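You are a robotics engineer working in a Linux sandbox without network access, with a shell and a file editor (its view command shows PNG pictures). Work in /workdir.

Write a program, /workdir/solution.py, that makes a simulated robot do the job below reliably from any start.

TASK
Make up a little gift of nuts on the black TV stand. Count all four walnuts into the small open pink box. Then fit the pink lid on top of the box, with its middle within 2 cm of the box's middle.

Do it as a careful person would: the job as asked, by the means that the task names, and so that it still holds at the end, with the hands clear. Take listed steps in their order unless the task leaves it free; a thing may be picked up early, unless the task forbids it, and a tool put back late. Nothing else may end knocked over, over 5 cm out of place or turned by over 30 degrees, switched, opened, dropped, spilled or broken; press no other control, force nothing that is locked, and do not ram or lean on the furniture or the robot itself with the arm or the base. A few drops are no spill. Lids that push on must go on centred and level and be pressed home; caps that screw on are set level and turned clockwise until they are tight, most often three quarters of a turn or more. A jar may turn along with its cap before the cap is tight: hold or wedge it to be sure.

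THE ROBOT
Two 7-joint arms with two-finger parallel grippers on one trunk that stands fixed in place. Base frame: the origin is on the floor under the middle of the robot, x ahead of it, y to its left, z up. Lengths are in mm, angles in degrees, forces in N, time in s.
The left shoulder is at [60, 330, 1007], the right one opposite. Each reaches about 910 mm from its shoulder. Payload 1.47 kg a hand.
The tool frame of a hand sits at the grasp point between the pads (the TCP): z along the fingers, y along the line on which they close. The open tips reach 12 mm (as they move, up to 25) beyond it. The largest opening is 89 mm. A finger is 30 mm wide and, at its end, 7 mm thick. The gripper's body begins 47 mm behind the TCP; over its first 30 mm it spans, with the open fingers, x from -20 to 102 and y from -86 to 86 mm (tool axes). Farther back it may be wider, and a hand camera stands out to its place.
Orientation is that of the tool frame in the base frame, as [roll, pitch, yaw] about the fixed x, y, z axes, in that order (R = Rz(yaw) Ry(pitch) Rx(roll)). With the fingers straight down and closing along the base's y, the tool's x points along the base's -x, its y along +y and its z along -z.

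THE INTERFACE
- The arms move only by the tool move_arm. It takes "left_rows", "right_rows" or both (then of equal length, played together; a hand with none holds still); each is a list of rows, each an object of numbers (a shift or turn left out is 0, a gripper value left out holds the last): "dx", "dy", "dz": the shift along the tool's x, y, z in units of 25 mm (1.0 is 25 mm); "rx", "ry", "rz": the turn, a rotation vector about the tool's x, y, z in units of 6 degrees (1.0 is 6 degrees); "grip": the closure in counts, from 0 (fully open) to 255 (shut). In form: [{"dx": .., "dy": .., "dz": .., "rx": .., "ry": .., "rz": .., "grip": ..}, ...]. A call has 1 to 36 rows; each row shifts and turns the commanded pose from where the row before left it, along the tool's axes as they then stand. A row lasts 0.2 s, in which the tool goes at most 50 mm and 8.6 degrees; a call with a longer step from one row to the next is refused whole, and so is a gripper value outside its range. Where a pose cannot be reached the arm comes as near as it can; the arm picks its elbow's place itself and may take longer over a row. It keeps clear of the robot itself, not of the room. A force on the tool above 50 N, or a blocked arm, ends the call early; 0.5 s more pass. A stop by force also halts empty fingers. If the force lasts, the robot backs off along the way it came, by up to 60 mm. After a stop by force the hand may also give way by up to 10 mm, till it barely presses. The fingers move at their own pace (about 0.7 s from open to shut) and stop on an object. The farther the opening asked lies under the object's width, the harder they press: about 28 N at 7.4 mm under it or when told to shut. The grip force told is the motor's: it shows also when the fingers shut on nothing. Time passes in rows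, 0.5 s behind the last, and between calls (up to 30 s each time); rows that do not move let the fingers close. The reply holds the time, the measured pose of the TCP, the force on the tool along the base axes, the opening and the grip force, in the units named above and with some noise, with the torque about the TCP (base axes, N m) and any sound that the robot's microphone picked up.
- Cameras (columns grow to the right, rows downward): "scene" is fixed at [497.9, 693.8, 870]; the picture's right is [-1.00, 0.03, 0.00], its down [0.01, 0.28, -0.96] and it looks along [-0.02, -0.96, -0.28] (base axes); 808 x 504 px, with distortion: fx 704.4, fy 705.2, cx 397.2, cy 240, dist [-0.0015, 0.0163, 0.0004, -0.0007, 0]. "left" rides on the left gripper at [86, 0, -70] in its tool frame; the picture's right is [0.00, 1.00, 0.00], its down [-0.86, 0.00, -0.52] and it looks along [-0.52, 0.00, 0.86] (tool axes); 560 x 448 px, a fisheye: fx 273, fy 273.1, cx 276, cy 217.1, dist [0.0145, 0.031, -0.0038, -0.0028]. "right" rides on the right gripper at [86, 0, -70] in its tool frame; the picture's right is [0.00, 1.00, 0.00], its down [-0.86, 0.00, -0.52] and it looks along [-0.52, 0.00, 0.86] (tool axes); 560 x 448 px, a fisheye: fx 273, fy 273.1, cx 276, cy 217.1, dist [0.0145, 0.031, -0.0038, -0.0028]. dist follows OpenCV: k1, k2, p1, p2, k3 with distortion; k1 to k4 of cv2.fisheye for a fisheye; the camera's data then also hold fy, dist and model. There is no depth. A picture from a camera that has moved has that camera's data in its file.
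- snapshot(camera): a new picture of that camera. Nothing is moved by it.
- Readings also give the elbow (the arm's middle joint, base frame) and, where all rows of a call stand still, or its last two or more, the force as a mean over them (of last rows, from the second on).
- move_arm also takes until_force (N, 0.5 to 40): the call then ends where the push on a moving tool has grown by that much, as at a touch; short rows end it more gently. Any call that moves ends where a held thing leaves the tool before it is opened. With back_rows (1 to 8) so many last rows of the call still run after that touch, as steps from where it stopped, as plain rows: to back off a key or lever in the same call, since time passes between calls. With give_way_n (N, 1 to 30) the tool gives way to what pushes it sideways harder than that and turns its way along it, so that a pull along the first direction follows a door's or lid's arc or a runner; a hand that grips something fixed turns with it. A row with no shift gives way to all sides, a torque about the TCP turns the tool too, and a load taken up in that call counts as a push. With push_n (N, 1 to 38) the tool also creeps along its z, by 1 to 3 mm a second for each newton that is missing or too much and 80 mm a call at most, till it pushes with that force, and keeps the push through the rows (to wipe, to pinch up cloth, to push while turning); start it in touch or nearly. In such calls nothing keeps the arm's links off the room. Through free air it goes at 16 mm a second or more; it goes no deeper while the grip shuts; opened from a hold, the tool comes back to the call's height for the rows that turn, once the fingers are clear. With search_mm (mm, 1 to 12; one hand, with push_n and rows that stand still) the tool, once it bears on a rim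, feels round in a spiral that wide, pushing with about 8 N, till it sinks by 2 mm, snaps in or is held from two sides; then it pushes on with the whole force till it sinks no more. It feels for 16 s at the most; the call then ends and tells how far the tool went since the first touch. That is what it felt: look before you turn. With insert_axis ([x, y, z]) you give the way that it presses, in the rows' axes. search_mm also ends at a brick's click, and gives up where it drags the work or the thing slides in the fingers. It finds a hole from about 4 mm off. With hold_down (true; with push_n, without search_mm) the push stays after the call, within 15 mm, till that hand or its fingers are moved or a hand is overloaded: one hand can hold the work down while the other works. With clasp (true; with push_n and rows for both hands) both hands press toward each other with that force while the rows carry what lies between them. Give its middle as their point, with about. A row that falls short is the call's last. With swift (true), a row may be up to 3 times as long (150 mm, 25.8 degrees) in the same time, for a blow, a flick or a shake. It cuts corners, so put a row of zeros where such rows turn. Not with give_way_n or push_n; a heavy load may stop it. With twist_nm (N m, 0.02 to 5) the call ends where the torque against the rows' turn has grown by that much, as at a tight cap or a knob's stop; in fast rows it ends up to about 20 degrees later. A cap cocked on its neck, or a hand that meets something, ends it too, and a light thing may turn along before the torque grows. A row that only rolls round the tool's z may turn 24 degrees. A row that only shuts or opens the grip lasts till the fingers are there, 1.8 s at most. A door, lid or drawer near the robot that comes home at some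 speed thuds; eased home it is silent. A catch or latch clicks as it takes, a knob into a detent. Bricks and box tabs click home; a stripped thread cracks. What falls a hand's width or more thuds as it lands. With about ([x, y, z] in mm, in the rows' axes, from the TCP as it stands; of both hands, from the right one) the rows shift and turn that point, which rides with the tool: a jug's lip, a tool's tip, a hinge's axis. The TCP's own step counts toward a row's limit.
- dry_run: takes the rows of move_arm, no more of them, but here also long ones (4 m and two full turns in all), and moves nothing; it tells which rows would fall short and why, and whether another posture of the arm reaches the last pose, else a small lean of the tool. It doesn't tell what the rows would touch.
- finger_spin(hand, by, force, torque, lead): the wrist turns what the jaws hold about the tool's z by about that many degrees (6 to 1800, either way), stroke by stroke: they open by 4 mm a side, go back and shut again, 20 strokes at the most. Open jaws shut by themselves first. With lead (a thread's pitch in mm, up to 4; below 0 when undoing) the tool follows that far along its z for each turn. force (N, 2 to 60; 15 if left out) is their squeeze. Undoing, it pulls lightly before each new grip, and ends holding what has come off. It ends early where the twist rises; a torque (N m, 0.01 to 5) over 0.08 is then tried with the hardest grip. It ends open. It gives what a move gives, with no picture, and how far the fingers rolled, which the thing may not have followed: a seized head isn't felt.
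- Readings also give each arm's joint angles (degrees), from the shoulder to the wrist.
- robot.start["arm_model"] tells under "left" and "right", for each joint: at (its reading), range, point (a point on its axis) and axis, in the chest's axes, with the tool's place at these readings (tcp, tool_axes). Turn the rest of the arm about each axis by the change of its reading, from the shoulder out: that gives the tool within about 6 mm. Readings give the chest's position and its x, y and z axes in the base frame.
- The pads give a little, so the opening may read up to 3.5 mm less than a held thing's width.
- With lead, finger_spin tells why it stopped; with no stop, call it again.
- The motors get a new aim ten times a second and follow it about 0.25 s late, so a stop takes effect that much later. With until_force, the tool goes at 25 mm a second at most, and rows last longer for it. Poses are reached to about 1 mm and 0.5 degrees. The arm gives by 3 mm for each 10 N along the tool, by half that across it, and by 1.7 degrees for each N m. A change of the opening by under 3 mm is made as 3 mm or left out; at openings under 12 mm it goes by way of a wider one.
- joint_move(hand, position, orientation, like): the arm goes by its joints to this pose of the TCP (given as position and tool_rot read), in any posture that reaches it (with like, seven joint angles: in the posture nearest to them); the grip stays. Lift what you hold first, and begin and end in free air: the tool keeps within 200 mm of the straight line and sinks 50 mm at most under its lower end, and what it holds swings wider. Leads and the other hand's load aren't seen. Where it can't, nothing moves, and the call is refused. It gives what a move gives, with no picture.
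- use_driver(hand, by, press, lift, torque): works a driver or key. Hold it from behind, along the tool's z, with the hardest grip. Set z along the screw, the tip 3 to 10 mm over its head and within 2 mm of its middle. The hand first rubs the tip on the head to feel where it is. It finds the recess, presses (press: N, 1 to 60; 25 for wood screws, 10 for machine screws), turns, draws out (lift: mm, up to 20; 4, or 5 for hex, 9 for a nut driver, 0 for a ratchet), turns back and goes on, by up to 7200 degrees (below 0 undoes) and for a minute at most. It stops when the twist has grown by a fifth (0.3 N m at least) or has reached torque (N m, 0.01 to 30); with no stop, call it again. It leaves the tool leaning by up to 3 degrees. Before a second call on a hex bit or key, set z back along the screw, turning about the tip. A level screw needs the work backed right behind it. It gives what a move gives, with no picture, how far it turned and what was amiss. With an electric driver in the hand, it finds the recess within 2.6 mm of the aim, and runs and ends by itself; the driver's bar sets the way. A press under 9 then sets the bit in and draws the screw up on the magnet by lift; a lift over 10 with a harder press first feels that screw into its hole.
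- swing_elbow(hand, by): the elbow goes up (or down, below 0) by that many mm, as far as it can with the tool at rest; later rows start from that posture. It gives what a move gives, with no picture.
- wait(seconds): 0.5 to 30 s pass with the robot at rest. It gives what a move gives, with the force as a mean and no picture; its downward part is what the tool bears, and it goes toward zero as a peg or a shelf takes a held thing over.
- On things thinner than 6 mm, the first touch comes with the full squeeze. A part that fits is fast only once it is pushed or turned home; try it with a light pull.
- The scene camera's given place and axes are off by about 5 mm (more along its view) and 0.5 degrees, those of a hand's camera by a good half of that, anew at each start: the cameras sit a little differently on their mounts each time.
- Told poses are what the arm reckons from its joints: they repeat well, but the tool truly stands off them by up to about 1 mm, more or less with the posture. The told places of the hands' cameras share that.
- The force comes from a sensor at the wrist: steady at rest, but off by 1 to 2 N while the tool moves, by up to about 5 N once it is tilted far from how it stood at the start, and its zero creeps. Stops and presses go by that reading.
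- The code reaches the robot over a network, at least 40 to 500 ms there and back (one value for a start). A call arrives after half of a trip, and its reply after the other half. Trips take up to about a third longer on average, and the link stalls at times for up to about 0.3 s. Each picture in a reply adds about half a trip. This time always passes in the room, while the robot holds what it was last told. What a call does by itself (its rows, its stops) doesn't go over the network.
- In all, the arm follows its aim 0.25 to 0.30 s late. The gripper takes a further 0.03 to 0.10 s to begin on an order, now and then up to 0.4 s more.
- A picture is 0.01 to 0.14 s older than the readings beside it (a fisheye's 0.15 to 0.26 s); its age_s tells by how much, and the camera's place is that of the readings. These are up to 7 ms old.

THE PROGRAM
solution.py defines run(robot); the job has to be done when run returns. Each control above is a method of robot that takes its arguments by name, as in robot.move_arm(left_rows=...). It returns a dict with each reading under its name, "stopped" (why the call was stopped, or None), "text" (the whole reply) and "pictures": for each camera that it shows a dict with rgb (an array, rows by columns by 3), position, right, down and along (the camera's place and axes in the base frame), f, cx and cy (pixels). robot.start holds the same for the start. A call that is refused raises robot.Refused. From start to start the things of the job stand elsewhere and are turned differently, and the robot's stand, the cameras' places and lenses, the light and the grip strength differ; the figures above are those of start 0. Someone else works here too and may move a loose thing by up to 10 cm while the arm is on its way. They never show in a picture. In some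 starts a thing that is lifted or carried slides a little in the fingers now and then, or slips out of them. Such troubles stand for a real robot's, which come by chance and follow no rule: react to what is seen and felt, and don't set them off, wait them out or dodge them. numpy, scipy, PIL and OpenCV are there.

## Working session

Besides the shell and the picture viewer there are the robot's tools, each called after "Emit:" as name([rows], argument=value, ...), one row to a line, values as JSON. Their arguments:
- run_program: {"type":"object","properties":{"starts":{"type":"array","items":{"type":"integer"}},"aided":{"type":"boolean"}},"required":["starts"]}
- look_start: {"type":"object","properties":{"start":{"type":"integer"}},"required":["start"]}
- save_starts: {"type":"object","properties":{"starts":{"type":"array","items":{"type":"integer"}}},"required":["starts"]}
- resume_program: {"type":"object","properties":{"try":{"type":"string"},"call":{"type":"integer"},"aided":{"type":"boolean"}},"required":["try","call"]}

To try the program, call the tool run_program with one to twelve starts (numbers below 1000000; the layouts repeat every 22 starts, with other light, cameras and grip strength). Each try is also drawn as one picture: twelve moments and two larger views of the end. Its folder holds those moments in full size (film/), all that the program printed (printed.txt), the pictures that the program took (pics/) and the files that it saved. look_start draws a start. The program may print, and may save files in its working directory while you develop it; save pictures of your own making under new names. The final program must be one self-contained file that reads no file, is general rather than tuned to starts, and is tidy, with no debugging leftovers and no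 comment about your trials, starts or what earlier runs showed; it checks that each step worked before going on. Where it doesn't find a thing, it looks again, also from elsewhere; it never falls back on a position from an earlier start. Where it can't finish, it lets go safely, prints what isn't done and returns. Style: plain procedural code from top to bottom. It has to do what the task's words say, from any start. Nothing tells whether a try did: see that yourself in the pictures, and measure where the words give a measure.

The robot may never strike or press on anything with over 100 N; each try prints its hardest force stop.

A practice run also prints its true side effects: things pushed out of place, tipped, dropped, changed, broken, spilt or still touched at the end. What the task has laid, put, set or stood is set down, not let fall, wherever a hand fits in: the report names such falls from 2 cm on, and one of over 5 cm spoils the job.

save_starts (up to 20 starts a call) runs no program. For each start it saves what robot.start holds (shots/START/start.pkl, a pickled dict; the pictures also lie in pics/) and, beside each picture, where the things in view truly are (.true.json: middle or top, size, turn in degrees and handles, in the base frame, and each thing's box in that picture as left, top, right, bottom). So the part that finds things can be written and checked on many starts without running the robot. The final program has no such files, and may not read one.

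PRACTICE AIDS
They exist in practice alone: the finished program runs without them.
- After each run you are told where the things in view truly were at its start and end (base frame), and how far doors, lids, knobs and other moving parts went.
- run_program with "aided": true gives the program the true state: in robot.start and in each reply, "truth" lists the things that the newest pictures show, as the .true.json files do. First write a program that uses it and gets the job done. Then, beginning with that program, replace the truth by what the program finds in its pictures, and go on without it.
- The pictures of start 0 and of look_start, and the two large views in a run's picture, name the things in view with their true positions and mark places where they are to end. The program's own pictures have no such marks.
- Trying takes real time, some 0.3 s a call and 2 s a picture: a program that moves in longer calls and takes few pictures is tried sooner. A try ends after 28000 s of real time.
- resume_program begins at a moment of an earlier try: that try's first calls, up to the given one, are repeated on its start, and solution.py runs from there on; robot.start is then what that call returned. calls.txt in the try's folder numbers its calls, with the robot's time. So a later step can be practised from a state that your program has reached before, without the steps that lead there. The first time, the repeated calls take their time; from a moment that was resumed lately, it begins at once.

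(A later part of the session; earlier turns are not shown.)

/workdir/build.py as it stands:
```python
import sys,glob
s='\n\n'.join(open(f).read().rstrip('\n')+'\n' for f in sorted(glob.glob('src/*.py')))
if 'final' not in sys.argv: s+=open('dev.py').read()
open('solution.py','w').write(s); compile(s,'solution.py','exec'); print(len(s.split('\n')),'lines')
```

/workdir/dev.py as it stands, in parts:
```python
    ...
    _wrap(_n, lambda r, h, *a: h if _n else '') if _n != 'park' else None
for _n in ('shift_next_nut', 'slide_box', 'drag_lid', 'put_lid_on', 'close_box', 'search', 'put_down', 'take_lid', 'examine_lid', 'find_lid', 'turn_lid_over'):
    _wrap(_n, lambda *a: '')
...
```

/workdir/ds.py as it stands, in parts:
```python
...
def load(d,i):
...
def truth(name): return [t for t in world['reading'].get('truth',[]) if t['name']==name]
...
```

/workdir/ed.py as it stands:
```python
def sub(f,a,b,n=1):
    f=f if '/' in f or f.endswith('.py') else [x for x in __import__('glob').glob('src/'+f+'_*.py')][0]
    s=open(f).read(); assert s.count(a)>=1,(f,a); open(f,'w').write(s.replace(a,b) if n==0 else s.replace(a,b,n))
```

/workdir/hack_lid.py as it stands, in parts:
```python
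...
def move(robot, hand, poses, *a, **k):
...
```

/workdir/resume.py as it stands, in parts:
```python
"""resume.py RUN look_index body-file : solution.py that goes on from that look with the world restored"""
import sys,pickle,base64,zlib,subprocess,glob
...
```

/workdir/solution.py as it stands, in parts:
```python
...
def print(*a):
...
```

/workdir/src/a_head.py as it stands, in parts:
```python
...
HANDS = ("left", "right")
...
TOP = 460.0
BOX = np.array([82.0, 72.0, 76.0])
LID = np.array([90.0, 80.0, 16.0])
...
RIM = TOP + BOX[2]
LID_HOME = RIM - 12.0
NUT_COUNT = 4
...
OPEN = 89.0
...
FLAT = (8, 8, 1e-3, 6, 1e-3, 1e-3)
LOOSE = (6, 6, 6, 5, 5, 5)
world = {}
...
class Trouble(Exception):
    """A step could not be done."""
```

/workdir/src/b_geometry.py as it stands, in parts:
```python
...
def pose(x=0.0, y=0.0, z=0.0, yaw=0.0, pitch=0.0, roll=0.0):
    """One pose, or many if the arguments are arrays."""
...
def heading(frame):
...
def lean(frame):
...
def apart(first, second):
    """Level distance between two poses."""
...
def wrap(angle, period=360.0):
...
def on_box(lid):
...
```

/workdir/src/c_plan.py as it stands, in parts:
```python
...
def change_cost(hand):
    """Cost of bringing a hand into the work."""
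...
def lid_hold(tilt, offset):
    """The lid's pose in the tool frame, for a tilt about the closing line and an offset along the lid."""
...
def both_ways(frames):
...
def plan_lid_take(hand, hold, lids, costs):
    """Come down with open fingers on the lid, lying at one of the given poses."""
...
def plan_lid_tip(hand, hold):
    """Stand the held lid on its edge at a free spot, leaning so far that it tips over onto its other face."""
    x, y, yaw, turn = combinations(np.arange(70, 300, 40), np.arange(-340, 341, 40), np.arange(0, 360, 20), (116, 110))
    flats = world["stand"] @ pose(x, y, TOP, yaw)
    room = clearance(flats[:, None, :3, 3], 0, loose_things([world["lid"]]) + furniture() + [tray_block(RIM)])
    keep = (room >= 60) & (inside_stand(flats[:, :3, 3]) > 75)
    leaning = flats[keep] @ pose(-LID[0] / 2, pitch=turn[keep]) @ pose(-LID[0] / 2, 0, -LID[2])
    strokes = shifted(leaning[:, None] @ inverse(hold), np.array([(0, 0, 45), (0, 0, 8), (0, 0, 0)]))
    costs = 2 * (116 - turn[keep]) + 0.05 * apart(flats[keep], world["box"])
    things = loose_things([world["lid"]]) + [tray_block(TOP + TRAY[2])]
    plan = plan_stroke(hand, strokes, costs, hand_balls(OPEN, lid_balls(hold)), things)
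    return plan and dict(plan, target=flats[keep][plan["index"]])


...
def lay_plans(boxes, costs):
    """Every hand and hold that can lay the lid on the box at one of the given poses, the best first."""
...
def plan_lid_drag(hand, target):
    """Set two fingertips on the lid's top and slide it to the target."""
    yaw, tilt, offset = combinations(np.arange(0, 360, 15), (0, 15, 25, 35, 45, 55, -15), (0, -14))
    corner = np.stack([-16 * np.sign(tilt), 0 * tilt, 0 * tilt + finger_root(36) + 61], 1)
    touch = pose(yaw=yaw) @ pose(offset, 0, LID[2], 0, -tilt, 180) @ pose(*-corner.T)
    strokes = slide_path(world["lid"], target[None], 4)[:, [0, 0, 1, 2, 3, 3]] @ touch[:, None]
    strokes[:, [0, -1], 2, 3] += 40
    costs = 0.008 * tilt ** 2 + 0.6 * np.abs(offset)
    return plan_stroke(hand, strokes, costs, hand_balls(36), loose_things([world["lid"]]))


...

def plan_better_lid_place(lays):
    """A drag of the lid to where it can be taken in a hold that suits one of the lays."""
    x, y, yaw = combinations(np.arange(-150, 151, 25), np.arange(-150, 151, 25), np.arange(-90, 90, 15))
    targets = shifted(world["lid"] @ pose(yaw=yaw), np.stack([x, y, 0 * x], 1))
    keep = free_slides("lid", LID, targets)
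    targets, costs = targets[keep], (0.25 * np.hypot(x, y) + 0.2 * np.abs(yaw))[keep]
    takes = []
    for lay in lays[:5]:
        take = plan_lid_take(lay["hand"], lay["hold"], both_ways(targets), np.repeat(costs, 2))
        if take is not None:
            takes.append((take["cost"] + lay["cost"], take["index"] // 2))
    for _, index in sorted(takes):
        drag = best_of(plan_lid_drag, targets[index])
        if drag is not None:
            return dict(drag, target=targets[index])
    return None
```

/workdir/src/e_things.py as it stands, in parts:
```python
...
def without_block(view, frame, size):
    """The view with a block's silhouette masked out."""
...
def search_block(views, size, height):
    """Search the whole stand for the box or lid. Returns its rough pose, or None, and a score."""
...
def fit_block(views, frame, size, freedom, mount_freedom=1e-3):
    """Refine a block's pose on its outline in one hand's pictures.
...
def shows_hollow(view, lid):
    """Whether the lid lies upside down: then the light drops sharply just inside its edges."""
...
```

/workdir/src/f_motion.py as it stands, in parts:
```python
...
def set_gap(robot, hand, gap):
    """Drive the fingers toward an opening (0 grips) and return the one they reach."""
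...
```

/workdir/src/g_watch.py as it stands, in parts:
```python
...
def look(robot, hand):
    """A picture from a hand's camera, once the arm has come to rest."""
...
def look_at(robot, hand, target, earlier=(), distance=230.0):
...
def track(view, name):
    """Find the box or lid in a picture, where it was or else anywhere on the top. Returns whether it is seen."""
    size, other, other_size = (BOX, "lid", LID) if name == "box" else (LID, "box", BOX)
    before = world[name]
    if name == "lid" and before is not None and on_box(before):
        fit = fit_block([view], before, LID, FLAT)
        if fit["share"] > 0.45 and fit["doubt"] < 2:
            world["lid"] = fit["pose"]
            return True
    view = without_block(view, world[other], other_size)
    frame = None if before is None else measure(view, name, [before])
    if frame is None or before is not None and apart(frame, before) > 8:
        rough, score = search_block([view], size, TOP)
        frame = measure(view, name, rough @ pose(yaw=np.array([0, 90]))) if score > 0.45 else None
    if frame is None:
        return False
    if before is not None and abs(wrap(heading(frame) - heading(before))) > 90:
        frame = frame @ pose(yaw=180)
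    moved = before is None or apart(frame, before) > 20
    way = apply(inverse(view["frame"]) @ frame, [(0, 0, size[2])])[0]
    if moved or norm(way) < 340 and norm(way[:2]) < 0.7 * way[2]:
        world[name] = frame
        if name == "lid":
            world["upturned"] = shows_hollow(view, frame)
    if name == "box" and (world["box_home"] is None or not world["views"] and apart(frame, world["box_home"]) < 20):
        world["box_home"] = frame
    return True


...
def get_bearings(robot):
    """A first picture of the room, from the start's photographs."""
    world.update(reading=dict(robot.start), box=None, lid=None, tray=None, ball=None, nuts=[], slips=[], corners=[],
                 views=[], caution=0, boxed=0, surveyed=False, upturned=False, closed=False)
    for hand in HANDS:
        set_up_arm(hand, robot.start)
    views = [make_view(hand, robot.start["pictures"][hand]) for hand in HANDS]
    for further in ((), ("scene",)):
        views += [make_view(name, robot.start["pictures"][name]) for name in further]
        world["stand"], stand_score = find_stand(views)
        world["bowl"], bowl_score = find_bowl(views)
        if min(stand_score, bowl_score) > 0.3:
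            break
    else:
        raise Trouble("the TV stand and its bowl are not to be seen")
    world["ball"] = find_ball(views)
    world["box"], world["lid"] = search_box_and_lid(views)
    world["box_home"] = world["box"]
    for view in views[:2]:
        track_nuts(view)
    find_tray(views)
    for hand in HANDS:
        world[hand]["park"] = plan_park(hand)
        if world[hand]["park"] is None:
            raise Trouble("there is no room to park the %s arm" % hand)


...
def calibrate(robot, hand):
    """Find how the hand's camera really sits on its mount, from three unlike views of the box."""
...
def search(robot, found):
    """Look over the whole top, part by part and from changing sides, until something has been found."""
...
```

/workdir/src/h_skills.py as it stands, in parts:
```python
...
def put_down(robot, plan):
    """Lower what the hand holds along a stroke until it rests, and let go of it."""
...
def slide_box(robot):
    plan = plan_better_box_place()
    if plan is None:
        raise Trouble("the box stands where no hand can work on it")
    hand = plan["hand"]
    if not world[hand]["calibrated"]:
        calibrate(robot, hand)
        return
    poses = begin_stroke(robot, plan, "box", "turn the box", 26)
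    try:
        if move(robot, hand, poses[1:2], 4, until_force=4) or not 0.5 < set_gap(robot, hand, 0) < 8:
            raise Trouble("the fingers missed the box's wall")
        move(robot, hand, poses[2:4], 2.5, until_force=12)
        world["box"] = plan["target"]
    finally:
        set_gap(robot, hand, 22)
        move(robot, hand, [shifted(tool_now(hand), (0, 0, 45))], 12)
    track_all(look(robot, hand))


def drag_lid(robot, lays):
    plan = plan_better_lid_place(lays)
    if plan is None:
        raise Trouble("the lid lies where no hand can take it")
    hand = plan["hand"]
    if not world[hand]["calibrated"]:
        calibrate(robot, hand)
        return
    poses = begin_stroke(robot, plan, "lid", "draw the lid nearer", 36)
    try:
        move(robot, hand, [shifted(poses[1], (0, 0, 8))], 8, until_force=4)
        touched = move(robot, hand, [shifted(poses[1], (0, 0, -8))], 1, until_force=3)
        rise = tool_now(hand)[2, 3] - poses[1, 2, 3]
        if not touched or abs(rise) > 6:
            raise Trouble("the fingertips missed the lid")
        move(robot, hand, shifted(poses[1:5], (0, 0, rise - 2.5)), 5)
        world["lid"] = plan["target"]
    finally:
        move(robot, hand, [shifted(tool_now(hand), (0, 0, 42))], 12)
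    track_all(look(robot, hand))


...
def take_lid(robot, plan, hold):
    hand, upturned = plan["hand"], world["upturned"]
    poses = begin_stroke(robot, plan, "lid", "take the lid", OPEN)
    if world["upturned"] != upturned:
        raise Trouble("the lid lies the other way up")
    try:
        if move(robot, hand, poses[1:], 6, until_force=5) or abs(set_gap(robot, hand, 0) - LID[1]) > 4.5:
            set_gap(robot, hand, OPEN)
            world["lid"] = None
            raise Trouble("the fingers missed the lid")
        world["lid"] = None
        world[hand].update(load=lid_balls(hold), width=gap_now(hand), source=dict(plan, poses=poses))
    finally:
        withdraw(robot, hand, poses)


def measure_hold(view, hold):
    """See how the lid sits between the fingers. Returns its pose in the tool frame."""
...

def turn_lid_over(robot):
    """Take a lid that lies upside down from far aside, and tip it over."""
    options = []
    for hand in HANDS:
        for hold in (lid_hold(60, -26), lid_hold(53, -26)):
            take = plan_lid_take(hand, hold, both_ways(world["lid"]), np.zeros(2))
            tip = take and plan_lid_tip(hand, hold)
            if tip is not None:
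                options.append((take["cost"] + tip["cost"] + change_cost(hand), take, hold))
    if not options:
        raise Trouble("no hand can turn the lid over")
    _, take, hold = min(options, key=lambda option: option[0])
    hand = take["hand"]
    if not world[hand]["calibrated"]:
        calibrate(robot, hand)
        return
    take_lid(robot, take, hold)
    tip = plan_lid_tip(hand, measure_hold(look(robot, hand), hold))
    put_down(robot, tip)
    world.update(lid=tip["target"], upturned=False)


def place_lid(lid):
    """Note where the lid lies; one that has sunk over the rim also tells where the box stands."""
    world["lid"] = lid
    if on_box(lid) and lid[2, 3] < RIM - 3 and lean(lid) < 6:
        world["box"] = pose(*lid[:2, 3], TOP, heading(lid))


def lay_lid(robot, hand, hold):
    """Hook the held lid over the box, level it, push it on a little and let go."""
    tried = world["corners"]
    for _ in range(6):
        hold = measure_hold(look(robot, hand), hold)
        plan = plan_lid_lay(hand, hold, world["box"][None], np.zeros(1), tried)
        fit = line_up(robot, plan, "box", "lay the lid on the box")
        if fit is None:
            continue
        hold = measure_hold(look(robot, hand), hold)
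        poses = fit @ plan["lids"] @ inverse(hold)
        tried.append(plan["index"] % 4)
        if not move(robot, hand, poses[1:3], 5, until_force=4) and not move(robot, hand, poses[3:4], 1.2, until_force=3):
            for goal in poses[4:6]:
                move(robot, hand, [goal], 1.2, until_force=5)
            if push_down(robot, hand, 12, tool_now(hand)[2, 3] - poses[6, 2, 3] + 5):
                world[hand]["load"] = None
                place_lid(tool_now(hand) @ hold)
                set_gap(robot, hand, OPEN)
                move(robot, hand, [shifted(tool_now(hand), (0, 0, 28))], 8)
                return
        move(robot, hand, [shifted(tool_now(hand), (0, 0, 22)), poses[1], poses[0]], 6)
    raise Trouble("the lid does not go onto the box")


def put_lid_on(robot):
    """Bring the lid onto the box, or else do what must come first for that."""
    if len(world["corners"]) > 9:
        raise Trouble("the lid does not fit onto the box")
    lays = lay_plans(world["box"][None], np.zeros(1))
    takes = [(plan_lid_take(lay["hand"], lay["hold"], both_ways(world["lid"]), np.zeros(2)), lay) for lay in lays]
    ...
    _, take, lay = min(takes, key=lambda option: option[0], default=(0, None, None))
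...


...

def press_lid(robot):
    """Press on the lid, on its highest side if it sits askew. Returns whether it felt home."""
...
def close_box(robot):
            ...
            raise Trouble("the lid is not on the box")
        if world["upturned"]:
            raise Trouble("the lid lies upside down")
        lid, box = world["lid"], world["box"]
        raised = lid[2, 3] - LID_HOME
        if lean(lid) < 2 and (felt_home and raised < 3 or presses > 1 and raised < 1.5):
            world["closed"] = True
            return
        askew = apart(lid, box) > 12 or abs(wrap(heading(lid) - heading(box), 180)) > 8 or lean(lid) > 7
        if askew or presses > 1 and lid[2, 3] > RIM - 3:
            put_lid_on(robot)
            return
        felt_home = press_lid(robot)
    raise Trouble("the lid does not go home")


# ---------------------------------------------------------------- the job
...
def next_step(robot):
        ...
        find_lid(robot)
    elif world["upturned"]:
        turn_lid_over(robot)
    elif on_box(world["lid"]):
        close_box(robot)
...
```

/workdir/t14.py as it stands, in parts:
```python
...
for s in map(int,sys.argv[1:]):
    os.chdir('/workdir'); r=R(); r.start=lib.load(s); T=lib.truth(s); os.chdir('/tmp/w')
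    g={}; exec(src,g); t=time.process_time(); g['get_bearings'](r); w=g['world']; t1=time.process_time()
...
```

```bash
cd /workdir && cat > /tmp/e.py <<'E'
import sys; sys.path.insert(0,'/workdir')
from ed import sub
sub('g','''        if name == "lid":
            world["upturned"] = shows_hollow(view, frame)
''','')
sub('c','''    return plan and dict(plan, target=flats[keep][plan["index"]])
''','''    return plan and dict(plan, hold=hold, target=flats[keep][plan["index"]])


def tip_plans():
    """Every hand and hold that can tip the lid over, the best first."""
    plans = [plan_lid_tip(hand, lid_hold(tilt, -26)) for hand in HANDS for tilt in (53, 60)]
    return sorted(filter(None, plans), key=lambda plan: plan["cost"])
''')
sub('c','''    touch = pose(yaw=yaw) @ pose(offset, 0, LID[2], 0, -tilt, 180) @ pose(*-corner.T)''',
'''    face = LID[2] - LID_DEPTH * world["upturned"]
    touch = pose(yaw=yaw) @ pose(offset, 0, face, 0, -tilt, 180) @ pose(*-corner.T)''')
sub('c','''Set two fingertips on the lid's top and''','''Set two fingertips on the lid's plate and''')
sub('c','''def plan_better_lid_place(lays):
    """A drag of the lid to where it can be taken in a hold that suits one of the lays."""''','''def plan_better_lid_place(uses):
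    """A drag of the lid to where it can be taken in the hold that one of its planned uses needs."""''')
sub('c','''    for lay in lays[:5]:
        take = plan_lid_take(lay["hand"], lay["hold"], both_ways(targets), np.repeat(costs, 2))
        if take is not None:
            takes.append((take["cost"] + lay["cost"], take["index"] // 2))''','''    for use in uses[:5]:
        take = plan_lid_take(use["hand"], use["hold"], both_ways(targets), np.repeat(costs, 2))
        if take is not None:
            takes.append((take["cost"] + use["cost"], take["index"] // 2))''')
sub('a','LID_HOME = RIM - 12.0','LID_DEPTH = 12.0\nLID_HOME = RIM - LID_DEPTH')
sub('h','''def drag_lid(robot, lays):
    plan = plan_better_lid_place(lays)''','''def drag_lid(robot, uses):
    plan = None if on_box(world["lid"]) else plan_better_lid_place(uses)''')
sub('h','''    hand, upturned = plan["hand"], world["upturned"]
''','''    hand = plan["hand"]
''')
sub('h','''    if world["upturned"] != upturned:
        raise Trouble("the lid lies the other way up")
''','')
sub('h','''        if move(robot, hand, poses[1:], 6, until_force=5) or abs(set_gap(robot, hand, 0) - LID[1]) > 4.5:
            set_gap(robot, hand, OPEN)
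            world["lid"] = None
            raise Trouble("the fingers missed the lid")
        world["lid"] = None
''','''        world["lid"] = None
        if move(robot, hand, poses[1:], 6, until_force=5) or abs(set_gap(robot, hand, 0) - LID[1]) > 3.5:
            set_gap(robot, hand, OPEN)
            raise Trouble("the fingers missed the lid")
''')
s=open('/workdir/src/h_skills.py').read()
a=s.index('def turn_lid_over('); b=s.index('def lay_lid(')
s=s[:a]+'''def place_lid(lid):
    """Note where the lid lies; one that has sunk over the rim also tells where the box stands."""
    upright = pose(*lid[:2, 3], TOP, heading(lid))
    world["lid"] = upright if lid[2, 3] < TOP + 3 and lean(lid) < 2.5 else lid
    if on_box(lid) and lid[2, 3] < RIM - 3 and lean(lid) < 6:
        world["box"] = upright


'''+s[b:]
a=s.index('def put_lid_on('); b=s.index('def press_lid(')
s=s[:a]+'''def tip_lid(robot, hand, hold):
    """Turn over a lid that is held upside down, and see how it has come to lie."""
    plan = plan_lid_tip(hand, measure_hold(look(robot, hand), hold))
    put_down(robot, plan)
    examine_lid(robot, plan["target"])


def put_lid_on(robot):
    """Bring the lid onto the box, or else do what must come first for that."""
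    world["lid_moves"] += 1
    if world["lid_moves"] > 12:
        raise Trouble("the lid cannot be brought onto the box")
    uses = tip_plans() if world["upturned"] else lay_plans(world["box"][None], np.zeros(1))
    takes = [(plan_lid_take(use["hand"], use["hold"], both_ways(world["lid"]), np.zeros(2)), use) for use in uses]
    takes = [(take["cost"] + use["cost"] + change_cost(use["hand"]), take, use["hold"]) for take, use in takes if take]
    _, take, hold = min(takes, key=lambda option: option[0], default=(0, None, None))
    if not uses and not world["upturned"] and not on_box(world["lid"]):
        slide_box(robot)
    elif take is None:
        drag_lid(robot, uses)
    elif not world[take["hand"]]["calibrated"]:
        calibrate(robot, take["hand"])
    elif world["upturned"]:
        take_lid(robot, take, hold)
        tip_lid(robot, take["hand"], hold)
    else:
        take_lid(robot, take, hold)
        lay_lid(robot, take["hand"], hold)


def examine_lid(robot, guess):
    """Measure the lid in all six terms from two sides. Returns whether it lies near the guess, or level with it."""
    hand = min(HANDS, key=lambda hand: (not world[hand]["calibrated"], world[hand]["parked"]))
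    views = []
    for _ in range(2):
        view = look_at(robot, hand, guess[:3, 3], views, 180)
        views.append(view if on_box(guess) else without_block(view, world["box"], BOX))
    fits = [fit_block(views, guess, LID, LOOSE)]
    if fits[0]["share"] < 0.8:
        rough, _ = search_block(views, LID, guess[2, 3])
        fits += [] if rough is None else [fit_block(views, rough @ pose(yaw=turn), LID, LOOSE) for turn in (0, 90)]
    fit = max(fits, key=lambda fit: fit["share"])
    bare_box = fit_block(views, world["box"], BOX, FLAT)["share"]
    if fit["share"] < max(0.68, bare_box) or fit["doubt"] > 2 or on_box(fit["pose"]) != on_box(guess):
        return False
    place_lid(fit["pose"])
    world["upturned"] = any(shows_hollow(view, fit["pose"]) for view in views)
    return True


def spot_lid(robot, view):
    """Whether a picture leads to the lid, lying flat on the top or propped up on something."""
    rough = world["lid"]
    if rough is None:
        rough, _ = search_block([without_block(view, world["box"], BOX)], LID, TOP + 6)
    return rough is not None and (examine_lid(robot, rough) or world["lid"] is not None)


def find_lid(robot):
    if world["lid_moves"] and examine_lid(robot, world["box"] @ pose(z=BOX[2] - 4)):
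        return
    if not search(robot, lambda view: spot_lid(robot, view)):
        raise Trouble("the lid is not to be found")


'''+s[b:]
open('/workdir/src/h_skills.py','w').write(s)
sub('h','''        turn_lid_over(robot)
''','''        put_lid_on(robot)
''')
sub('h','''        if world["upturned"]:
            raise Trouble("the lid lies upside down")
''','')
sub('h','''        if lean(lid) < 2 and (felt_home and raised < 3 or presses > 1 and raised < 1.5):
            world["closed"] = True
            return
        askew = apart(lid, box) > 12 or abs(wrap(heading(lid) - heading(box), 180)) > 8 or lean(lid) > 7
        if askew or presses > 1 and lid[2, 3] > RIM - 3:
            put_lid_on(robot)
            return
''','''        askew = apart(lid, box) > 12 or abs(wrap(heading(lid) - heading(box), 180)) > 8 or lean(lid) > 7
        if world["upturned"] or askew or presses > 1 and lid[2, 3] > RIM - 3:
            put_lid_on(robot)
            return
        if lean(lid) < 2 and (felt_home and raised < 3 or presses > 1 and raised < 1.5):
            world["closed"] = True
            return
''')
sub('h','''    elif world["upturned"]:
        put_lid_on(robot)
    elif on_box(world["lid"]):''','''    elif on_box(world["lid"]):''')
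sub('g','boxed=0, surveyed','boxed=0, lid_moves=0, surveyed')
sub('dev.py',"'turn_lid_over'","'tip_lid'")
sub('resume.py',"upturned=False)","upturned=False, lid_moves=1)")
sub('ds.py',"upturned=False)","upturned=False,lid_moves=1)")
E
python /tmp/e.py && python build.py && grep -h "set_gap 0 -> [78]" runs/01[1-7]*/log.txt runs/02*/log.txt | awk '{print $NF}' | sort -n | uniq -c | tr '\n' ';'; grep -A200 "approach take the lid right" runs/026_start20/log.txt | grep -v "plan_route\|track_nuts\|look #\|track box\|have a look" | sed -n 9,26p | cut -c1-190
```

```text
1930 lines
      1 75.2;     28 79.9;     74 80.0;      8 80.1;      4 80.3;      3 80.8;      2 80.9;      2 82.1; 246.4     = move False  want [497.1  81.3 541.6] at (497.2 80.4 541.2 | y-24.1 p-52.7 r179.8) F [0.1, 0.1, 0.1] gap 80.0  
 247.9     = fit_block 1 views share 0.96 worst 0.86 doubt 0.44 
 247.9   = measure_hold (3.6 -0.0 42.8 | y0.7 p-51.2 r179.0) lid (530.6 65.6 518.1 | y-24.7 p-1.6 r-0.5)  TRUE [531.0, 66.0, 527.0] y-24.0 t179 
 247.9   > put_down 
 247.9     > approach put a thing down right cost 48 end (576.3 137.2 533.0 | y-179.1 p58.8 r-179.4)
 266.4     = move False 5 want [576.3 137.2 541. ] at (576.9 138.2 541.3 | y-179.0 p59.0 r-179.5) F [0.3, 0.4, 0.3] gap 80.0  
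 268.8     = move True 3 want [576.3 137.2 530. ] at (576.9 137.1 532.4 | y-179.1 p59.0 r-179.5) F [0.3, 0.7, 0.9] gap 80.0 stopped in row 6 (right hand): the force on the tool changed by as
 270.2     = set_gap 94 -> 88.8 
 272.1     = move False  want [576.3 137.2 578. ] at (575.7 137.1 578.2 | y-179.1 p59.0 r-179.5) F [0.1, 0.9, -0.1] gap 88.8  
 272.1 > put_lid_on 
 272.1   > take_lid 
 272.1     > approach take the lid left cost 16 end (565.3 136.5 481.5 | y1.0 p-10.0 r180.0)
 283.6       = set_gap 89 -> 88.8 
 295.8     = track lid True (574.5 137.1 460.0 | y-179.2 p-0.0 r-0.0) TRUE [575.0, 137.0, 468.0] y1.0 t0 
 295.8   ! take_lid Trouble('the lid is not where it was')
 295.8 ! put_lid_on Trouble('the lid is not where it was')
 295.8 PRINT Setback: the lid is not where it was.
 295.8 > put_lid_on 
```

```bash
cd /workdir && cat > t33.py <<'E'
from ds import *
import re
from multiprocessing import Pool
def one(d):
    out=[]
    try: L=open(d+'/log.txt').read().split('\n')
    except: return out
    for k,l in enumerate(L):
        if '= examine_lid' in l:
            idx=[int(m.group(1)) for x in L[:k] for m in [re.search(r'look #(\d+)',x)] if m][-2:]
            try: v=[load(d,i)[0] for i in idx]
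            except: continue
            t=truth('bead box lid'); b=truth('bead box')
            on=bool(t and t[0]['centre'][2]>520)
            out.append((on,round(fit_block(v,world['box'],BOX,FLAT)['share'],2)))
    return out
with Pool(2) as P: out=sum(P.map(one,sorted(glob.glob('runs/01[347]_*')+glob.glob('runs/024_*')+glob.glob('runs/026_*0'))),[])
for on in (True,False):
    a=[o[1] for o in out if o[0]==on]; print(on,len(a),np.percentile(a,[0,5,50,95,100])*100)
E
timeout 550 python t33.py; cat hack_lid.py >> solution.py && echo "DROPS = 1" >> solution.py
```

```text
True 130 [ 0.   0.  20.  37.5 51. ]
False 7 [ 3.   9.  25.  96.8 98. ]
```

Emit:
run_program(starts=[1,4,5,6,9,17,20,12], aided=true)

```text
start 1: the program ran to its end; ended at 849 s after 601 calls; force stops 0; side effects: bead box lid on the floor; bead box lid was dropped, not set down; picture: runs/027_start1/film.png
truly, at the start (base frame, mm): walnut middle [679.0, -155.0, 487.0], turned -135.0 degrees; bead box middle [523.0, 198.0, 498.0], turned 47.0 degrees; walnut middle [615.0, -148.0, 487.0], turned -135.0 degrees; walnut middle [651.0, -85.0, 487.0], turned -135.0 degrees; walnut middle [594.0, -71.0, 487.0], turned -135.0 degrees; bead box lid middle [672.0, 185.0, 468.0], turned 139.0 degrees; tablet case middle [633.0, -110.0, 466.0], turned -61.0 degrees; glass paperweight middle [674.0, -292.0, 491.0], turned -69.0 degrees; pedestal bowl middle [783.0, -235.0, 537.0], turned -69.0 degrees; old telephone handset middle [764.0, -381.0, 504.0], turned -57.0 degrees; slim telephone middle [764.0, -381.0, 475.0], turned -57.0 degrees
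truly, at the end (base frame, mm): walnut middle [679.0, -155.0, 487.0], turned -135.0 degrees; bead box middle [523.0, 199.0, 498.0], turned 47.0 degrees; walnut middle [615.0, -148.0, 487.0], turned -135.0 degrees; walnut middle [651.0, -85.0, 487.0], turned -135.0 degrees; walnut middle [594.0, -71.0, 487.0], turned -135.0 degrees; bead box lid middle [357.0, -123.0, 12.0], turned 98.0 degrees; small photo frame middle [215.0, 523.0, 1096.0], turned -45.0 degrees
truly, parts that move: disc tray slides from 0 (shut) to 135 (open) mm: 0 at the start, 0 to 0 on the way, 0 at the end
Setback: the lid is not where it was.
DROP leg off box 44 z 610 inside 54 -> lid [357.0, -123.0, 12.0] tilt 0 box tilt 0
Setback: a thing slipped out of the fingers.
Setback: the lid is not to be found.
Setback: the lid is not to be found.
Setback: the lid is not to be found.
Setback: the lid is not to be found.
Setback: the lid is not to be found.
Not done: 4 of 4 walnuts are in the box, and the lid is not fitted.

start 4: the program ran to its end; ended at 224 s after 144 calls; force stops 0; side effects: none; picture: runs/027_start4/film.png
truly, at the start (base frame, mm): walnut middle [679.0, -14.0, 487.0], turned -135.0 degrees; bead box middle [551.0, 206.0, 498.0], turned -29.0 degrees; walnut middle [615.0, -7.0, 487.0], turned -135.0 degrees; walnut middle [651.0, 57.0, 487.0], turned -135.0 degrees; walnut middle [590.0, 81.0, 487.0], turned 172.0 degrees; bead box lid middle [688.0, 279.0, 468.0], turned -33.0 degrees; glass paperweight middle [674.0, -151.0, 491.0], turned -69.0 degrees; old telephone handset middle [764.0, -240.0, 504.0], turned -57.0 degrees; pedestal bowl middle [783.0, -93.0, 537.0], turned -69.0 degrees; slim telephone middle [764.0, -240.0,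 475.0], turned -57.0 degrees; tablet case middle [633.0, 31.0, 466.0], turned -61.0 degrees
truly, at the end (base frame, mm): walnut middle [679.0, -14.0, 487.0], turned -135.0 degrees; bead box middle [557.0, 203.0, 498.0], turned -29.0 degrees; walnut middle [615.0, -7.0, 487.0], turned -135.0 degrees; walnut middle [651.0, 57.0, 487.0], turned -135.0 degrees; walnut middle [590.0, 81.0, 487.0], turned 172.0 degrees; bead box lid middle [557.0, 203.0, 532.0], turned -29.0 degrees
truly, parts that move: disc tray slides from 0 (shut) to 135 (open) mm: 0 at the start, 0 to 0 on the way, 0 at the end
DROP move off box 12 z 563 inside 49 -> lid [546.0, 212.0, 543.0] tilt 12 box tilt 0
Done: the walnuts are in the box and the lid is pressed home.

start 5: the program ran to its end; ended at 209 s after 155 calls; force stops 0; side effects: none; picture: runs/027_start5/film.png
truly, at the start (base frame, mm): walnut middle [679.0, -155.0, 487.0], turned -135.0 degrees; bead box middle [660.0, 110.0, 498.0], turned -111.0 degrees; walnut middle [615.0, -148.0, 487.0], turned -135.0 degrees; walnut middle [651.0, -85.0, 487.0], turned -135.0 degrees; walnut middle [621.0, -45.0, 487.0], turned -152.0 degrees; bead box lid middle [606.0, 240.0, 468.0], turned -153.0 degrees; glass paperweight middle [674.0, -292.0, 491.0], turned -69.0 degrees; tablet case middle [633.0, -110.0, 466.0], turned -61.0 degrees; pedestal bowl middle [783.0, -235.0, 537.0], turned -69.0 degrees; old telephone handset middle [764.0, -381.0, 504.0], turned -57.0 degrees
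truly, at the end (base frame, mm): walnut middle [679.0, -155.0, 487.0], turned -135.0 degrees; bead box middle [665.0, 104.0, 498.0], turned -111.0 degrees; walnut middle [615.0, -148.0, 487.0], turned -135.0 degrees; walnut middle [651.0, -85.0, 487.0], turned -135.0 degrees; walnut middle [621.0, -45.0, 487.0], turned -152.0 degrees; bead box lid middle [665.0, 105.0, 532.0], turned -111.0 degrees; small photo frame middle [215.0, 523.0, 1096.0], turned -45.0 degrees; keepsake plaque middle [90.0, 583.0, 1094.0], turned -49.0 degrees
truly, parts that move: disc tray slides from 0 (shut) to 135 (open) mm: 0 at the start, 0 to 0 on the way, 0 at the end
DROP move off box 141 z 550 inside 80 -> lid [592.0, 220.0, 468.0] tilt 0 box tilt 0
Setback: a thing slipped out of the fingers.
Setback: the lid is not where it was.
Done: the walnuts are in the box and the lid is pressed home.

start 6: the program ran to its end; ended at 711 s after 526 calls; force stops 0; side effects: bead box lid on the floor; bead box lid was dropped, not set down; picture: runs/027_start6/film.png
truly, at the start (base frame, mm): walnut middle [714.0, -49.0, 487.0], turned -135.0 degrees; bead box middle [588.0, 190.0, 498.0], turned 24.0 degrees; walnut middle [651.0, -42.0, 487.0], turned -135.0 degrees; walnut middle [686.0, 21.0, 487.0], turned -135.0 degrees; walnut middle [629.0, 35.0, 487.0], turned -135.0 degrees; bead box lid middle [705.0, 309.0, 468.0], turned 0.0 degrees; glass paperweight middle [710.0, -187.0, 491.0], turned -69.0 degrees; tablet case middle [669.0, -4.0, 466.0], turned -61.0 degrees; pedestal bowl middle [818.0, -129.0, 537.0], turned -69.0 degrees; old telephone handset middle [799.0, -275.0, 504.0], turned -57.0 degrees; slim telephone middle [799.0, -275.0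, 475.0], turned -57.0 degrees
truly, at the end (base frame, mm): walnut middle [714.0, -49.0, 487.0], turned -135.0 degrees; bead box middle [588.0, 190.0, 498.0], turned 24.0 degrees; walnut middle [651.0, -42.0, 487.0], turned -135.0 degrees; walnut middle [686.0, 21.0, 487.0], turned -135.0 degrees; walnut middle [629.0, 35.0, 487.0], turned -135.0 degrees; bead box lid middle [232.0, -105.0, 42.0], turned -24.0 degrees; small photo frame middle [250.0, 629.0, 1096.0], turned -45.0 degrees; keepsake plaque middle [126.0, 689.0, 1094.0], turned -49.0 degrees
truly, parts that move: disc tray slides from 0 (shut) to 135 (open) mm: 0 at the start, 0 to 0 on the way, 0 at the end
DROP leg off box 56 z 580 inside 3 -> lid [230.0, -132.0, 41.0] tilt 150 box tilt 0
Setback: a thing slipped out of the fingers.
Setback: the lid is not to be found.
Setback: the lid is not to be found.
Setback: the lid is not to be found.
Setback: the lid is not to be found.
Setback: the lid is not to be found.
Not done: 4 of 4 walnuts are in the box, and the lid is not fitted.

start 9: the program ran to its end; ended at 799 s after 595 calls; force stops 0; side effects: bead box lid on the floor; bead box lid was dropped, not set down; picture: runs/027_start9/film.png
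truly, at the start (base frame, mm): walnut middle [679.0, -85.0, 487.0], turned -135.0 degrees; bead box middle [584.0, 151.0, 498.0], turned -178.0 degrees; walnut middle [615.0, -78.0, 487.0], turned -135.0 degrees; walnut middle [651.0, -14.0, 487.0], turned -135.0 degrees; walnut middle [587.0, -7.0, 487.0], turned -29.0 degrees; bead box lid middle [636.0, 303.0, 468.0], turned 76.0 degrees; tablet case middle [633.0, -39.0, 466.0], turned -61.0 degrees; glass paperweight middle [674.0, -222.0, 491.0], turned -69.0 degrees; pedestal bowl middle [783.0, -164.0, 537.0], turned -69.0 degrees; old telephone handset middle [764.0, -310.0, 504.0], turned -57.0 degrees; slim telephone middle [764.0, -310.0, 475.0], turned -57.0 degrees
truly, at the end (base frame, mm): walnut middle [679.0, -85.0, 487.0], turned -135.0 degrees; bead box middle [584.0, 151.0, 498.0], turned -178.0 degrees; walnut middle [615.0, -78.0, 487.0], turned -135.0 degrees; walnut middle [651.0, -14.0, 487.0], turned -135.0 degrees; walnut middle [587.0, -7.0, 487.0], turned -29.0 degrees; bead box lid middle [199.0, -157.0, 43.0], turned 142.0 degrees
truly, parts that move: disc tray slides from 0 (shut) to 135 (open) mm: 0 at the start, 0 to 0 on the way, 0 at the end
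Setback: the lid is not where it was.
DROP leg off box 58 z 581 inside 31 -> lid [196.0, -168.0, 42.0] tilt 142 box tilt 0
Setback: a thing slipped out of the fingers.
Setback: the lid is not to be found.
Setback: the lid is not to be found.
Setback: the lid is not to be found.
Setback: the lid is not to be found.
Setback: the lid is not to be found.
Not done: 4 of 4 walnuts are in the box, and the lid is not fitted.

start 17: the program ran to its end; ended at 826 s after 532 calls; force stops 0; side effects: bead box lid on the floor; bead box lid was dropped, not set down; picture: runs/027_start17/film.png
truly, at the start (base frame, mm): walnut middle [643.0, -120.0, 487.0], turned -135.0 degrees; bead box middle [496.0, 162.0, 498.0], turned 95.0 degrees; walnut middle [580.0, -113.0, 487.0], turned -135.0 degrees; walnut middle [615.0, -49.0, 487.0], turned -135.0 degrees; walnut middle [549.0, -29.0, 487.0], turned 147.0 degrees; bead box lid middle [579.0, 244.0, 468.0], turned 43.0 degrees; glass paperweight middle [639.0, -257.0, 491.0], turned -69.0 degrees; tablet case middle [598.0, -75.0, 466.0], turned -61.0 degrees; pedestal bowl middle [747.0, -200.0, 537.0], turned -69.0 degrees; old telephone handset middle [729.0, -346.0, 504.0], turned -57.0 degrees; slim telephone middle [729.0, -346.0, 475.0], turned -57.0 degrees
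truly, at the end (base frame, mm): walnut middle [643.0, -120.0, 487.0], turned -135.0 degrees; bead box middle [496.0, 162.0, 498.0], turned 94.0 degrees; walnut middle [580.0, -113.0, 487.0], turned -135.0 degrees; walnut middle [615.0, -49.0, 487.0], turned -135.0 degrees; walnut middle [549.0, -29.0, 487.0], turned 147.0 degrees; bead box lid middle [343.0, -16.0, 10.0], turned -143.0 degrees
truly, parts that move: disc tray slides from 0 (shut) to 135 (open) mm: 0 at the start, 0 to 0 on the way, 0 at the end
DROP leg off box 39 z 606 inside 24 -> lid [343.0, -16.0, 10.0] tilt 177 box tilt 0
Setback: a thing slipped out of the fingers.
Setback: the lid is not to be found.
Setback: the lid is not to be found.
Setback: the lid is not to be found.
Setback: the lid is not to be found.
Setback: the lid is not to be found.
Not done: 4 of 4 walnuts are in the box, and the lid is not fitted.

start 20: the program ran to its end; ended at 1175 s after 676 calls; force stops 0; side effects: bead box lid on the floor; picture: runs/027_start20/film.png
truly, at the start (base frame, mm): walnut middle [643.0, -120.0, 487.0], turned -135.0 degrees; bead box middle [486.0, 236.0, 498.0], turned -58.0 degrees; walnut middle [580.0, -113.0, 487.0], turned -135.0 degrees; walnut middle [615.0, -49.0, 487.0], turned -135.0 degrees; walnut middle [569.0, -15.0, 487.0], turned 32.0 degrees; bead box lid middle [683.0, 164.0, 468.0], turned -10.0 degrees; glass paperweight middle [639.0, -257.0, 491.0], turned -69.0 degrees; pedestal bowl middle [747.0, -199.0, 537.0], turned -69.0 degrees; old telephone handset middle [729.0, -346.0, 504.0], turned -57.0 degrees; tablet case middle [598.0, -75.0, 466.0], turned -61.0 degrees; slim telephone middle [729.0, -346.0, 475.0], turned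 -57.0 degrees
truly, at the end (base frame, mm): walnut middle [643.0, -120.0, 487.0], turned -135.0 degrees; bead box middle [480.0, 235.0, 498.0], turned -61.0 degrees; walnut middle [580.0, -113.0, 487.0], turned -135.0 degrees; walnut middle [615.0, -49.0, 487.0], turned -135.0 degrees; walnut middle [569.0, -15.0, 487.0], turned 32.0 degrees; bead box lid middle [291.0, 47.0, 11.0], turned -179.0 degrees; small photo frame middle [180.0, 559.0, 1096.0], turned -45.0 degrees
truly, parts that move: disc tray slides from 0 (shut) to 135 (open) mm: 0 at the start, 0 to 0 on the way, 0 at the end
Setback: the fingers missed the lid.
DROP move off box 10 z 571 inside 66 -> lid [442.0, 209.0, 549.0] tilt 16 box tilt 0
Setback: a thing slipped out of the fingers.
Setback: the lid is not to be found.
Setback: the lid is not to be found.
Setback: the lid is not to be found.
Setback: the lid is not to be found.
Setback: the lid is not to be found.
Not done: 4 of 4 walnuts are in the box, and the lid is not fitted.

start 12: the program ran to its end; ended at 834 s after 575 calls; force stops 0; side effects: bead box lid on the floor; bead box lid was dropped, not set down; picture: runs/027_start12/film.png
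truly, at the start (base frame, mm): walnut middle [679.0, -85.0, 487.0], turned -135.0 degrees; bead box middle [543.0, 236.0, 498.0], turned 66.0 degrees; walnut middle [615.0, -78.0, 487.0], turned -135.0 degrees; walnut middle [651.0, -14.0, 487.0], turned -135.0 degrees; walnut middle [578.0, -6.0, 487.0], turned -111.0 degrees; bead box lid middle [695.0, 224.0, 468.0], turned 21.0 degrees; glass paperweight middle [674.0, -222.0, 491.0], turned -69.0 degrees; pedestal bowl middle [783.0, -164.0, 537.0], turned -69.0 degrees; tablet case middle [633.0, -39.0, 466.0], turned -61.0 degrees; old telephone handset middle [764.0, -310.0, 504.0], turned -57.0 degrees
truly, at the end (base frame, mm): walnut middle [679.0, -85.0, 487.0], turned -135.0 degrees; bead box middle [543.0, 236.0, 498.0], turned 66.0 degrees; walnut middle [615.0, -78.0, 487.0], turned -135.0 degrees; walnut middle [651.0, -14.0, 487.0], turned -135.0 degrees; walnut middle [578.0, -6.0, 487.0], turned -111.0 degrees; bead box lid middle [452.0, -66.0, 10.0], turned 179.0 degrees; small photo frame middle [215.0, 594.0, 1096.0], turned -45.0 degrees
truly, parts that move: disc tray slides from 0 (shut) to 135 (open) mm: 0 at the start, 0 to 0 on the way, 0 at the end
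Setback: the fingers missed the lid.
DROP leg off box 58 z 588 inside 48 -> lid [452.0, -66.0, 10.0] tilt 2 box tilt 0
Setback: a thing slipped out of the fingers.
Setback: the lid is not to be found.
Setback: the lid is not to be found.
Setback: the lid is not to be found.
Setback: the lid is not to be found.
Setback: the lid is not to be found.
Not done: 4 of 4 walnuts are in the box, and the lid is not fitted.
```

```bash
cd /workdir && for s in 20 12; do echo "== $s"; grep -B9 -m1 "! take_lid" runs/027_start$s/log.txt | grep -v "plan_route" | cut -c1-230; done; grep -A40 "DROP" runs/027_start20/log.txt | grep -v "plan_route\|track_nuts" | head -22 | cut -c1-200
```

```text
== 20
  53.5   > take_lid 
  53.5     > approach take the lid left cost 11 end (680.9 163.3 484.8 | y-10.2 p-29.0 r180.0)
  65.6     = look #5 (664.5 166.4 550.4 | y-10.2 p-28.9 r180.0) 
  65.6     = track lid True (683.1 164.9 460.0 | y169.8 p-0.0 r-0.0) TRUE [683.0, 164.0, 468.0] y-10.0 t0 
  67.6     = set_gap 89 -> 88.8 
  71.3     = move True 5 want [678.8 165.7 484.8] at (678.4 165.3 493.4 | y-10.4 p-29.0 r-179.8) F [-0.3, -0.5, 2.5] gap 88.8 stopped in row 12 (left hand): the force on the tool changed by as much as was asked; the  
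  72.5     = set_gap 89 -> 88.8 
  74.5     = move False  want [662.1 168.7 550.4] at (660.7 168.9 549.4 | y-10.2 p-29.0 r180.0) F [-0.2, 0.0, -0.2] gap 88.8  
  74.5   ! take_lid Trouble('the fingers missed the lid')
== 12
  47.2   > take_lid 
  47.2     > approach take the lid left cost 13 end (692.8 224.8 484.8 | y20.5 p-29.0 r180.0)
  57.7     = look #5 (677.4 218.6 550.5 | y20.7 p-28.9 r179.9) 
  57.7     = track lid True (694.9 224.5 460.0 | y20.6 p0.0 r-0.0) TRUE [695.0, 224.0, 468.0] y21.0 t0 
  59.0     = set_gap 89 -> 88.8 
  62.6     = move True 5 want [690.8 223.  484.8] at (691.8 221.7 493.2 | y20.8 p-28.9 r179.7) F [0.1, -0.3, 0.6] gap 88.8 stopped in row 12 (left hand): the force on the tool changed by as much as was asked; the  
  63.5     = set_gap 89 -> 88.8 
  65.3     = move False  want [674.9 217.1 550.4] at (674.6 217.2 549.6 | y20.7 p-28.9 r179.9) F [-0.3, -0.6, -0.5] gap 88.8  
  65.3   ! take_lid Trouble('the fingers missed the lid')
 161.4     PRINT DROP move off box 10 z 571 inside 66 -> lid [442.0, 209.0, 549.0] tilt 16 box tilt 0
 161.4   ! lay_lid Trouble('a thing slipped out of the fingers')
 161.4 ! put_lid_on Trouble('a thing slipped out of the fingers')
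 161.4 PRINT Setback: a thing slipped out of the fingers.
 161.4 > find_lid 
 161.4     > examine_lid 
 161.4       > approach have a look left cost 2 end (492.6 202.0 608.4 | y100.0 p-30.0 r180.0)
 164.4         SOUND heard: thud
 170.1       = set_gap 89 -> 88.4 
 171.6       = look #17 (492.7 202.2 608.2 | y100.0 p-30.1 r-179.8) 
 171.6       > approach have a look left cost 19 end (479.6 237.8 616.3 | y180.0 p0.0 r180.0)
 177.6       = look #18 (479.7 237.7 616.4 | y179.8 p0.0 r-179.9) 
 177.6       = fit_block 2 views share 0.41 worst 0.00 doubt 0.46 
 177.6       = fit_block 2 views share 0.53 worst 0.00 doubt 0.43 
 177.6       = fit_block 2 views share 0.49 worst 0.00 doubt 0.25 
 177.6       = fit_block 2 views share 0.96 worst 0.56 doubt 0.09 
 177.6   = examine_lid False None up0  TRUE [291.0, 47.0, 11.0] y-179.0 t177 box TRUE [480.0, 235.0, 498.0] y-61.0 t0 [1.0s]
 177.6   > search 
 177.6     > approach have a look left cost 8 end (563.8 -22.3 640.8 | y40.0 p-45.0 r180.0)
 184.3     = look #19 (563.9 -21.4 640.8 | y39.9 p-44.9 r-179.8) 
 184.3     = track box True (486.3 237.8 460.0 | y121.2 p-0.0 r-0.0) TRUE [480.0, 235.0, 498.0] y-61.0 t0 
 184.3     = track lid False None TRUE [291.0, 47.0, 11.0] y-179.0 t177 
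```

```bash
cd /workdir && for s in 20 12; do echo "== $s"; grep -A40 -m1 "! take_lid" runs/027_start$s/log.txt | grep "track lid True\|examine_lid [TF]\|move True\|set_gap 0" | head -5 | cut -c1-200; done; grep -c "missed the lid" runs/01[0-7]*/log.txt | grep -v ":0"; grep -h "DROP" runs/02[467]*/log.txt | cut -c8- | sed 's/ *PRINT DROP//' | sort -k4 -n | cut -c1-110
```

```text
== 20
  91.1   = examine_lid False None up0  TRUE [637.0, 212.0, 468.0] y-9.0 t0 box TRUE [486.0, 236.0, 498.0] y-58.0 t0 [1.3s]
  98.2     = track lid True (639.0 217.9 460.0 | y170.6 p0.0 r-0.0) TRUE [637.0, 212.0, 468.0] y-9.0 t0 
 114.7     = examine_lid True (636.8 213.1 460.0 | y170.4 p0.0 r0.0) up0  TRUE [637.0, 212.0, 468.0] y-9.0 t0 box TRUE [486.0, 236.0, 498.0] y-58.0 t0 
 125.6     = track lid True (637.3 212.2 460.0 | y170.4 p-0.0 r0.0) TRUE [637.0, 212.0, 468.0] y-9.0 t0 
== 12
  78.0   = examine_lid False None up0  TRUE [677.0, 127.0, 468.0] y19.0 t0 box TRUE [543.0, 236.0, 498.0] y66.0 t0 [1.2s]
  84.1     = track lid True (677.9 129.3 460.0 | y19.1 p0.0 r-0.0) TRUE [677.0, 127.0, 468.0] y19.0 t0 
  96.6     = examine_lid True (677.4 127.2 460.0 | y19.2 p0.0 r0.0) up0  TRUE [677.0, 127.0, 468.0] y19.0 t0 box TRUE [543.0, 236.0, 498.0] y66.0 t0 
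 104.5     = track lid True (677.1 127.0 460.0 | y19.3 p-0.0 r-0.0) TRUE [677.0, 127.0, 468.0] y19.0 t0 
runs/012_start6/log.txt:3
runs/012_start7/log.txt:3
runs/012_start8/log.txt:3
runs/013_start14/log.txt:3
runs/013_start17/log.txt:3
 move off box 4 z 553 inside 92 -> lid [525.0, 132.0, 538.0] tilt 9 box tilt 0
 move off box 4 z 554 inside 59 -> lid [589.0, 194.0, 534.0] tilt 4 box tilt 0
 move off box 4 z 556 inside 58 -> lid [588.0, 194.0, 537.0] tilt 6 box tilt 0
 move off box 7 z 560 inside 83 -> lid [518.0, 130.0, 543.0] tilt 13 box tilt 0
 move off box 7 z 572 inside 62 -> lid [528.0, 176.0, 540.0] tilt 22 box tilt 5
 move off box 9 z 560 inside 82 -> lid [519.0, 122.0, 543.0] tilt 13 box tilt 0
 move off box 9 z 565 inside 66 -> lid [483.0, 234.0, 544.0] tilt 180 box tilt 0
 move off box 10 z 571 inside 66 -> lid [442.0, 209.0, 549.0] tilt 16 box tilt 0
 move off box 12 z 561 inside 49 -> lid [583.0, 183.0, 543.0] tilt 13 box tilt 0
 move off box 12 z 563 inside 49 -> lid [546.0, 212.0, 543.0] tilt 12 box tilt 0
 move off box 15 z 567 inside 72 -> lid [587.0, 124.0, 541.0] tilt 21 box tilt 5
 leg off box 17 z 597 inside 67 -> lid [699.0, 329.0, 468.0] tilt 180 box tilt 0
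 leg off box 26 z 609 inside 143 -> lid [505.0, 144.0, 468.0] tilt 180 box tilt 0
 leg off box 27 z 598 inside 33 -> lid [653.0, -154.0, 25.0] tilt 159 box tilt 0
 leg off box 39 z 606 inside 24 -> lid [343.0, -16.0, 10.0] tilt 177 box tilt 0
 leg off box 40 z 604 inside 42 -> lid [136.0, 277.0, 12.0] tilt 0 box tilt 0
 leg off box 44 z 610 inside 54 -> lid [357.0, -123.0, 12.0] tilt 0 box tilt 0
 leg off box 53 z 602 inside 57 -> lid [187.0, 244.0, 12.0] tilt 180 box tilt 0
 leg off box 54 z 578 inside 81 -> lid [552.0, 169.0, 468.0] tilt 180 box tilt 0
 leg off box 56 z 580 inside 3 -> lid [230.0, -132.0, 41.0] tilt 150 box tilt 0
 leg off box 58 z 581 inside 31 -> lid [196.0, -168.0, 42.0] tilt 142 box tilt 0
 leg off box 58 z 588 inside 48 -> lid [452.0, -66.0, 10.0] tilt 2 box tilt 0
 leg off box 58 z 595 inside 92 -> lid None tilt None box tilt None
 leg off box 59 z 581 inside -9 -> lid [188.0, 224.0, 44.0] tilt 90 box tilt 0
 leg off box 59 z 581 inside 19 -> lid None tilt None box tilt None
 leg off box 59 z 610 inside 119 -> lid [316.0, 115.0, 8.0] tilt 180 box tilt 0
 leg off box 60 z 580 inside 12 -> lid [132.0, 183.0, 54.0] tilt 0 box tilt 0
 leg off box 64 z 608 inside 58 -> lid [532.0, 58.0, 468.0] tilt 180 box tilt 0
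 leg off box 65 z 594 inside 85 -> lid [555.0, 54.0, 475.0] tilt 174 box tilt 0
 leg off box 70 z 596 inside 108 -> lid [541.0, 13.0, 476.0] tilt 169 box tilt 0
 move off box 99 z 551 inside 99 -> lid [539.0, 251.0, 468.0] tilt 180 box tilt 0
 leg off box 105 z 600 inside 133 -> lid [672.0, 280.0, 468.0] tilt 0 box tilt 0
 leg off box 110 z 596 inside 88 -> lid [541.0, 260.0, 468.0] tilt 180 box tilt 0
 leg off box 112 z 599 inside 58 -> lid [552.0, 55.0, 468.0] tilt 180 box tilt 0
 leg off box 114 z 595 inside 62 -> lid [532.0, 50.0, 468.0] tilt 0 box tilt 0
 leg off box 115 z 581 inside 54 -> lid [555.0, 84.0, 468.0] tilt 180 box tilt 0
 leg off box 118 z 590 inside 110 -> lid [597.0, 109.0, 468.0] tilt 0 box tilt 0
 leg off box 119 z 579 inside 53 -> lid [546.0, 98.0, 468.0] tilt 180 box tilt 0
 leg off box 125 z 586 inside 106 -> lid [667.0, 294.0, 468.0] tilt 0 box tilt 0
 move off box 129 z 549 inside 113 -> lid [681.0, 282.0, 468.0] tilt 0 box tilt 0
 move off box 129 z 551 inside 62 -> lid [464.0, 222.0, 468.0] tilt 0 box tilt 0
 leg off box 130 z 588 inside 57 -> lid [438.0, 218.0, 468.0] tilt 0 box tilt 0
 leg off box 136 z 587 inside 62 -> lid [549.0, 287.0, 468.0] tilt 180 box tilt 0
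 leg off box 138 z 582 inside 42 -> lid [496.0, 78.0, 468.0] tilt 0 box tilt 0
 move off box 141 z 550 inside 80 -> lid [592.0, 220.0, 468.0] tilt 0 box tilt 0
 move off box 194 z 551 inside 49 -> lid [532.0, 54.0, 468.0] tilt 180 box tilt 0
```

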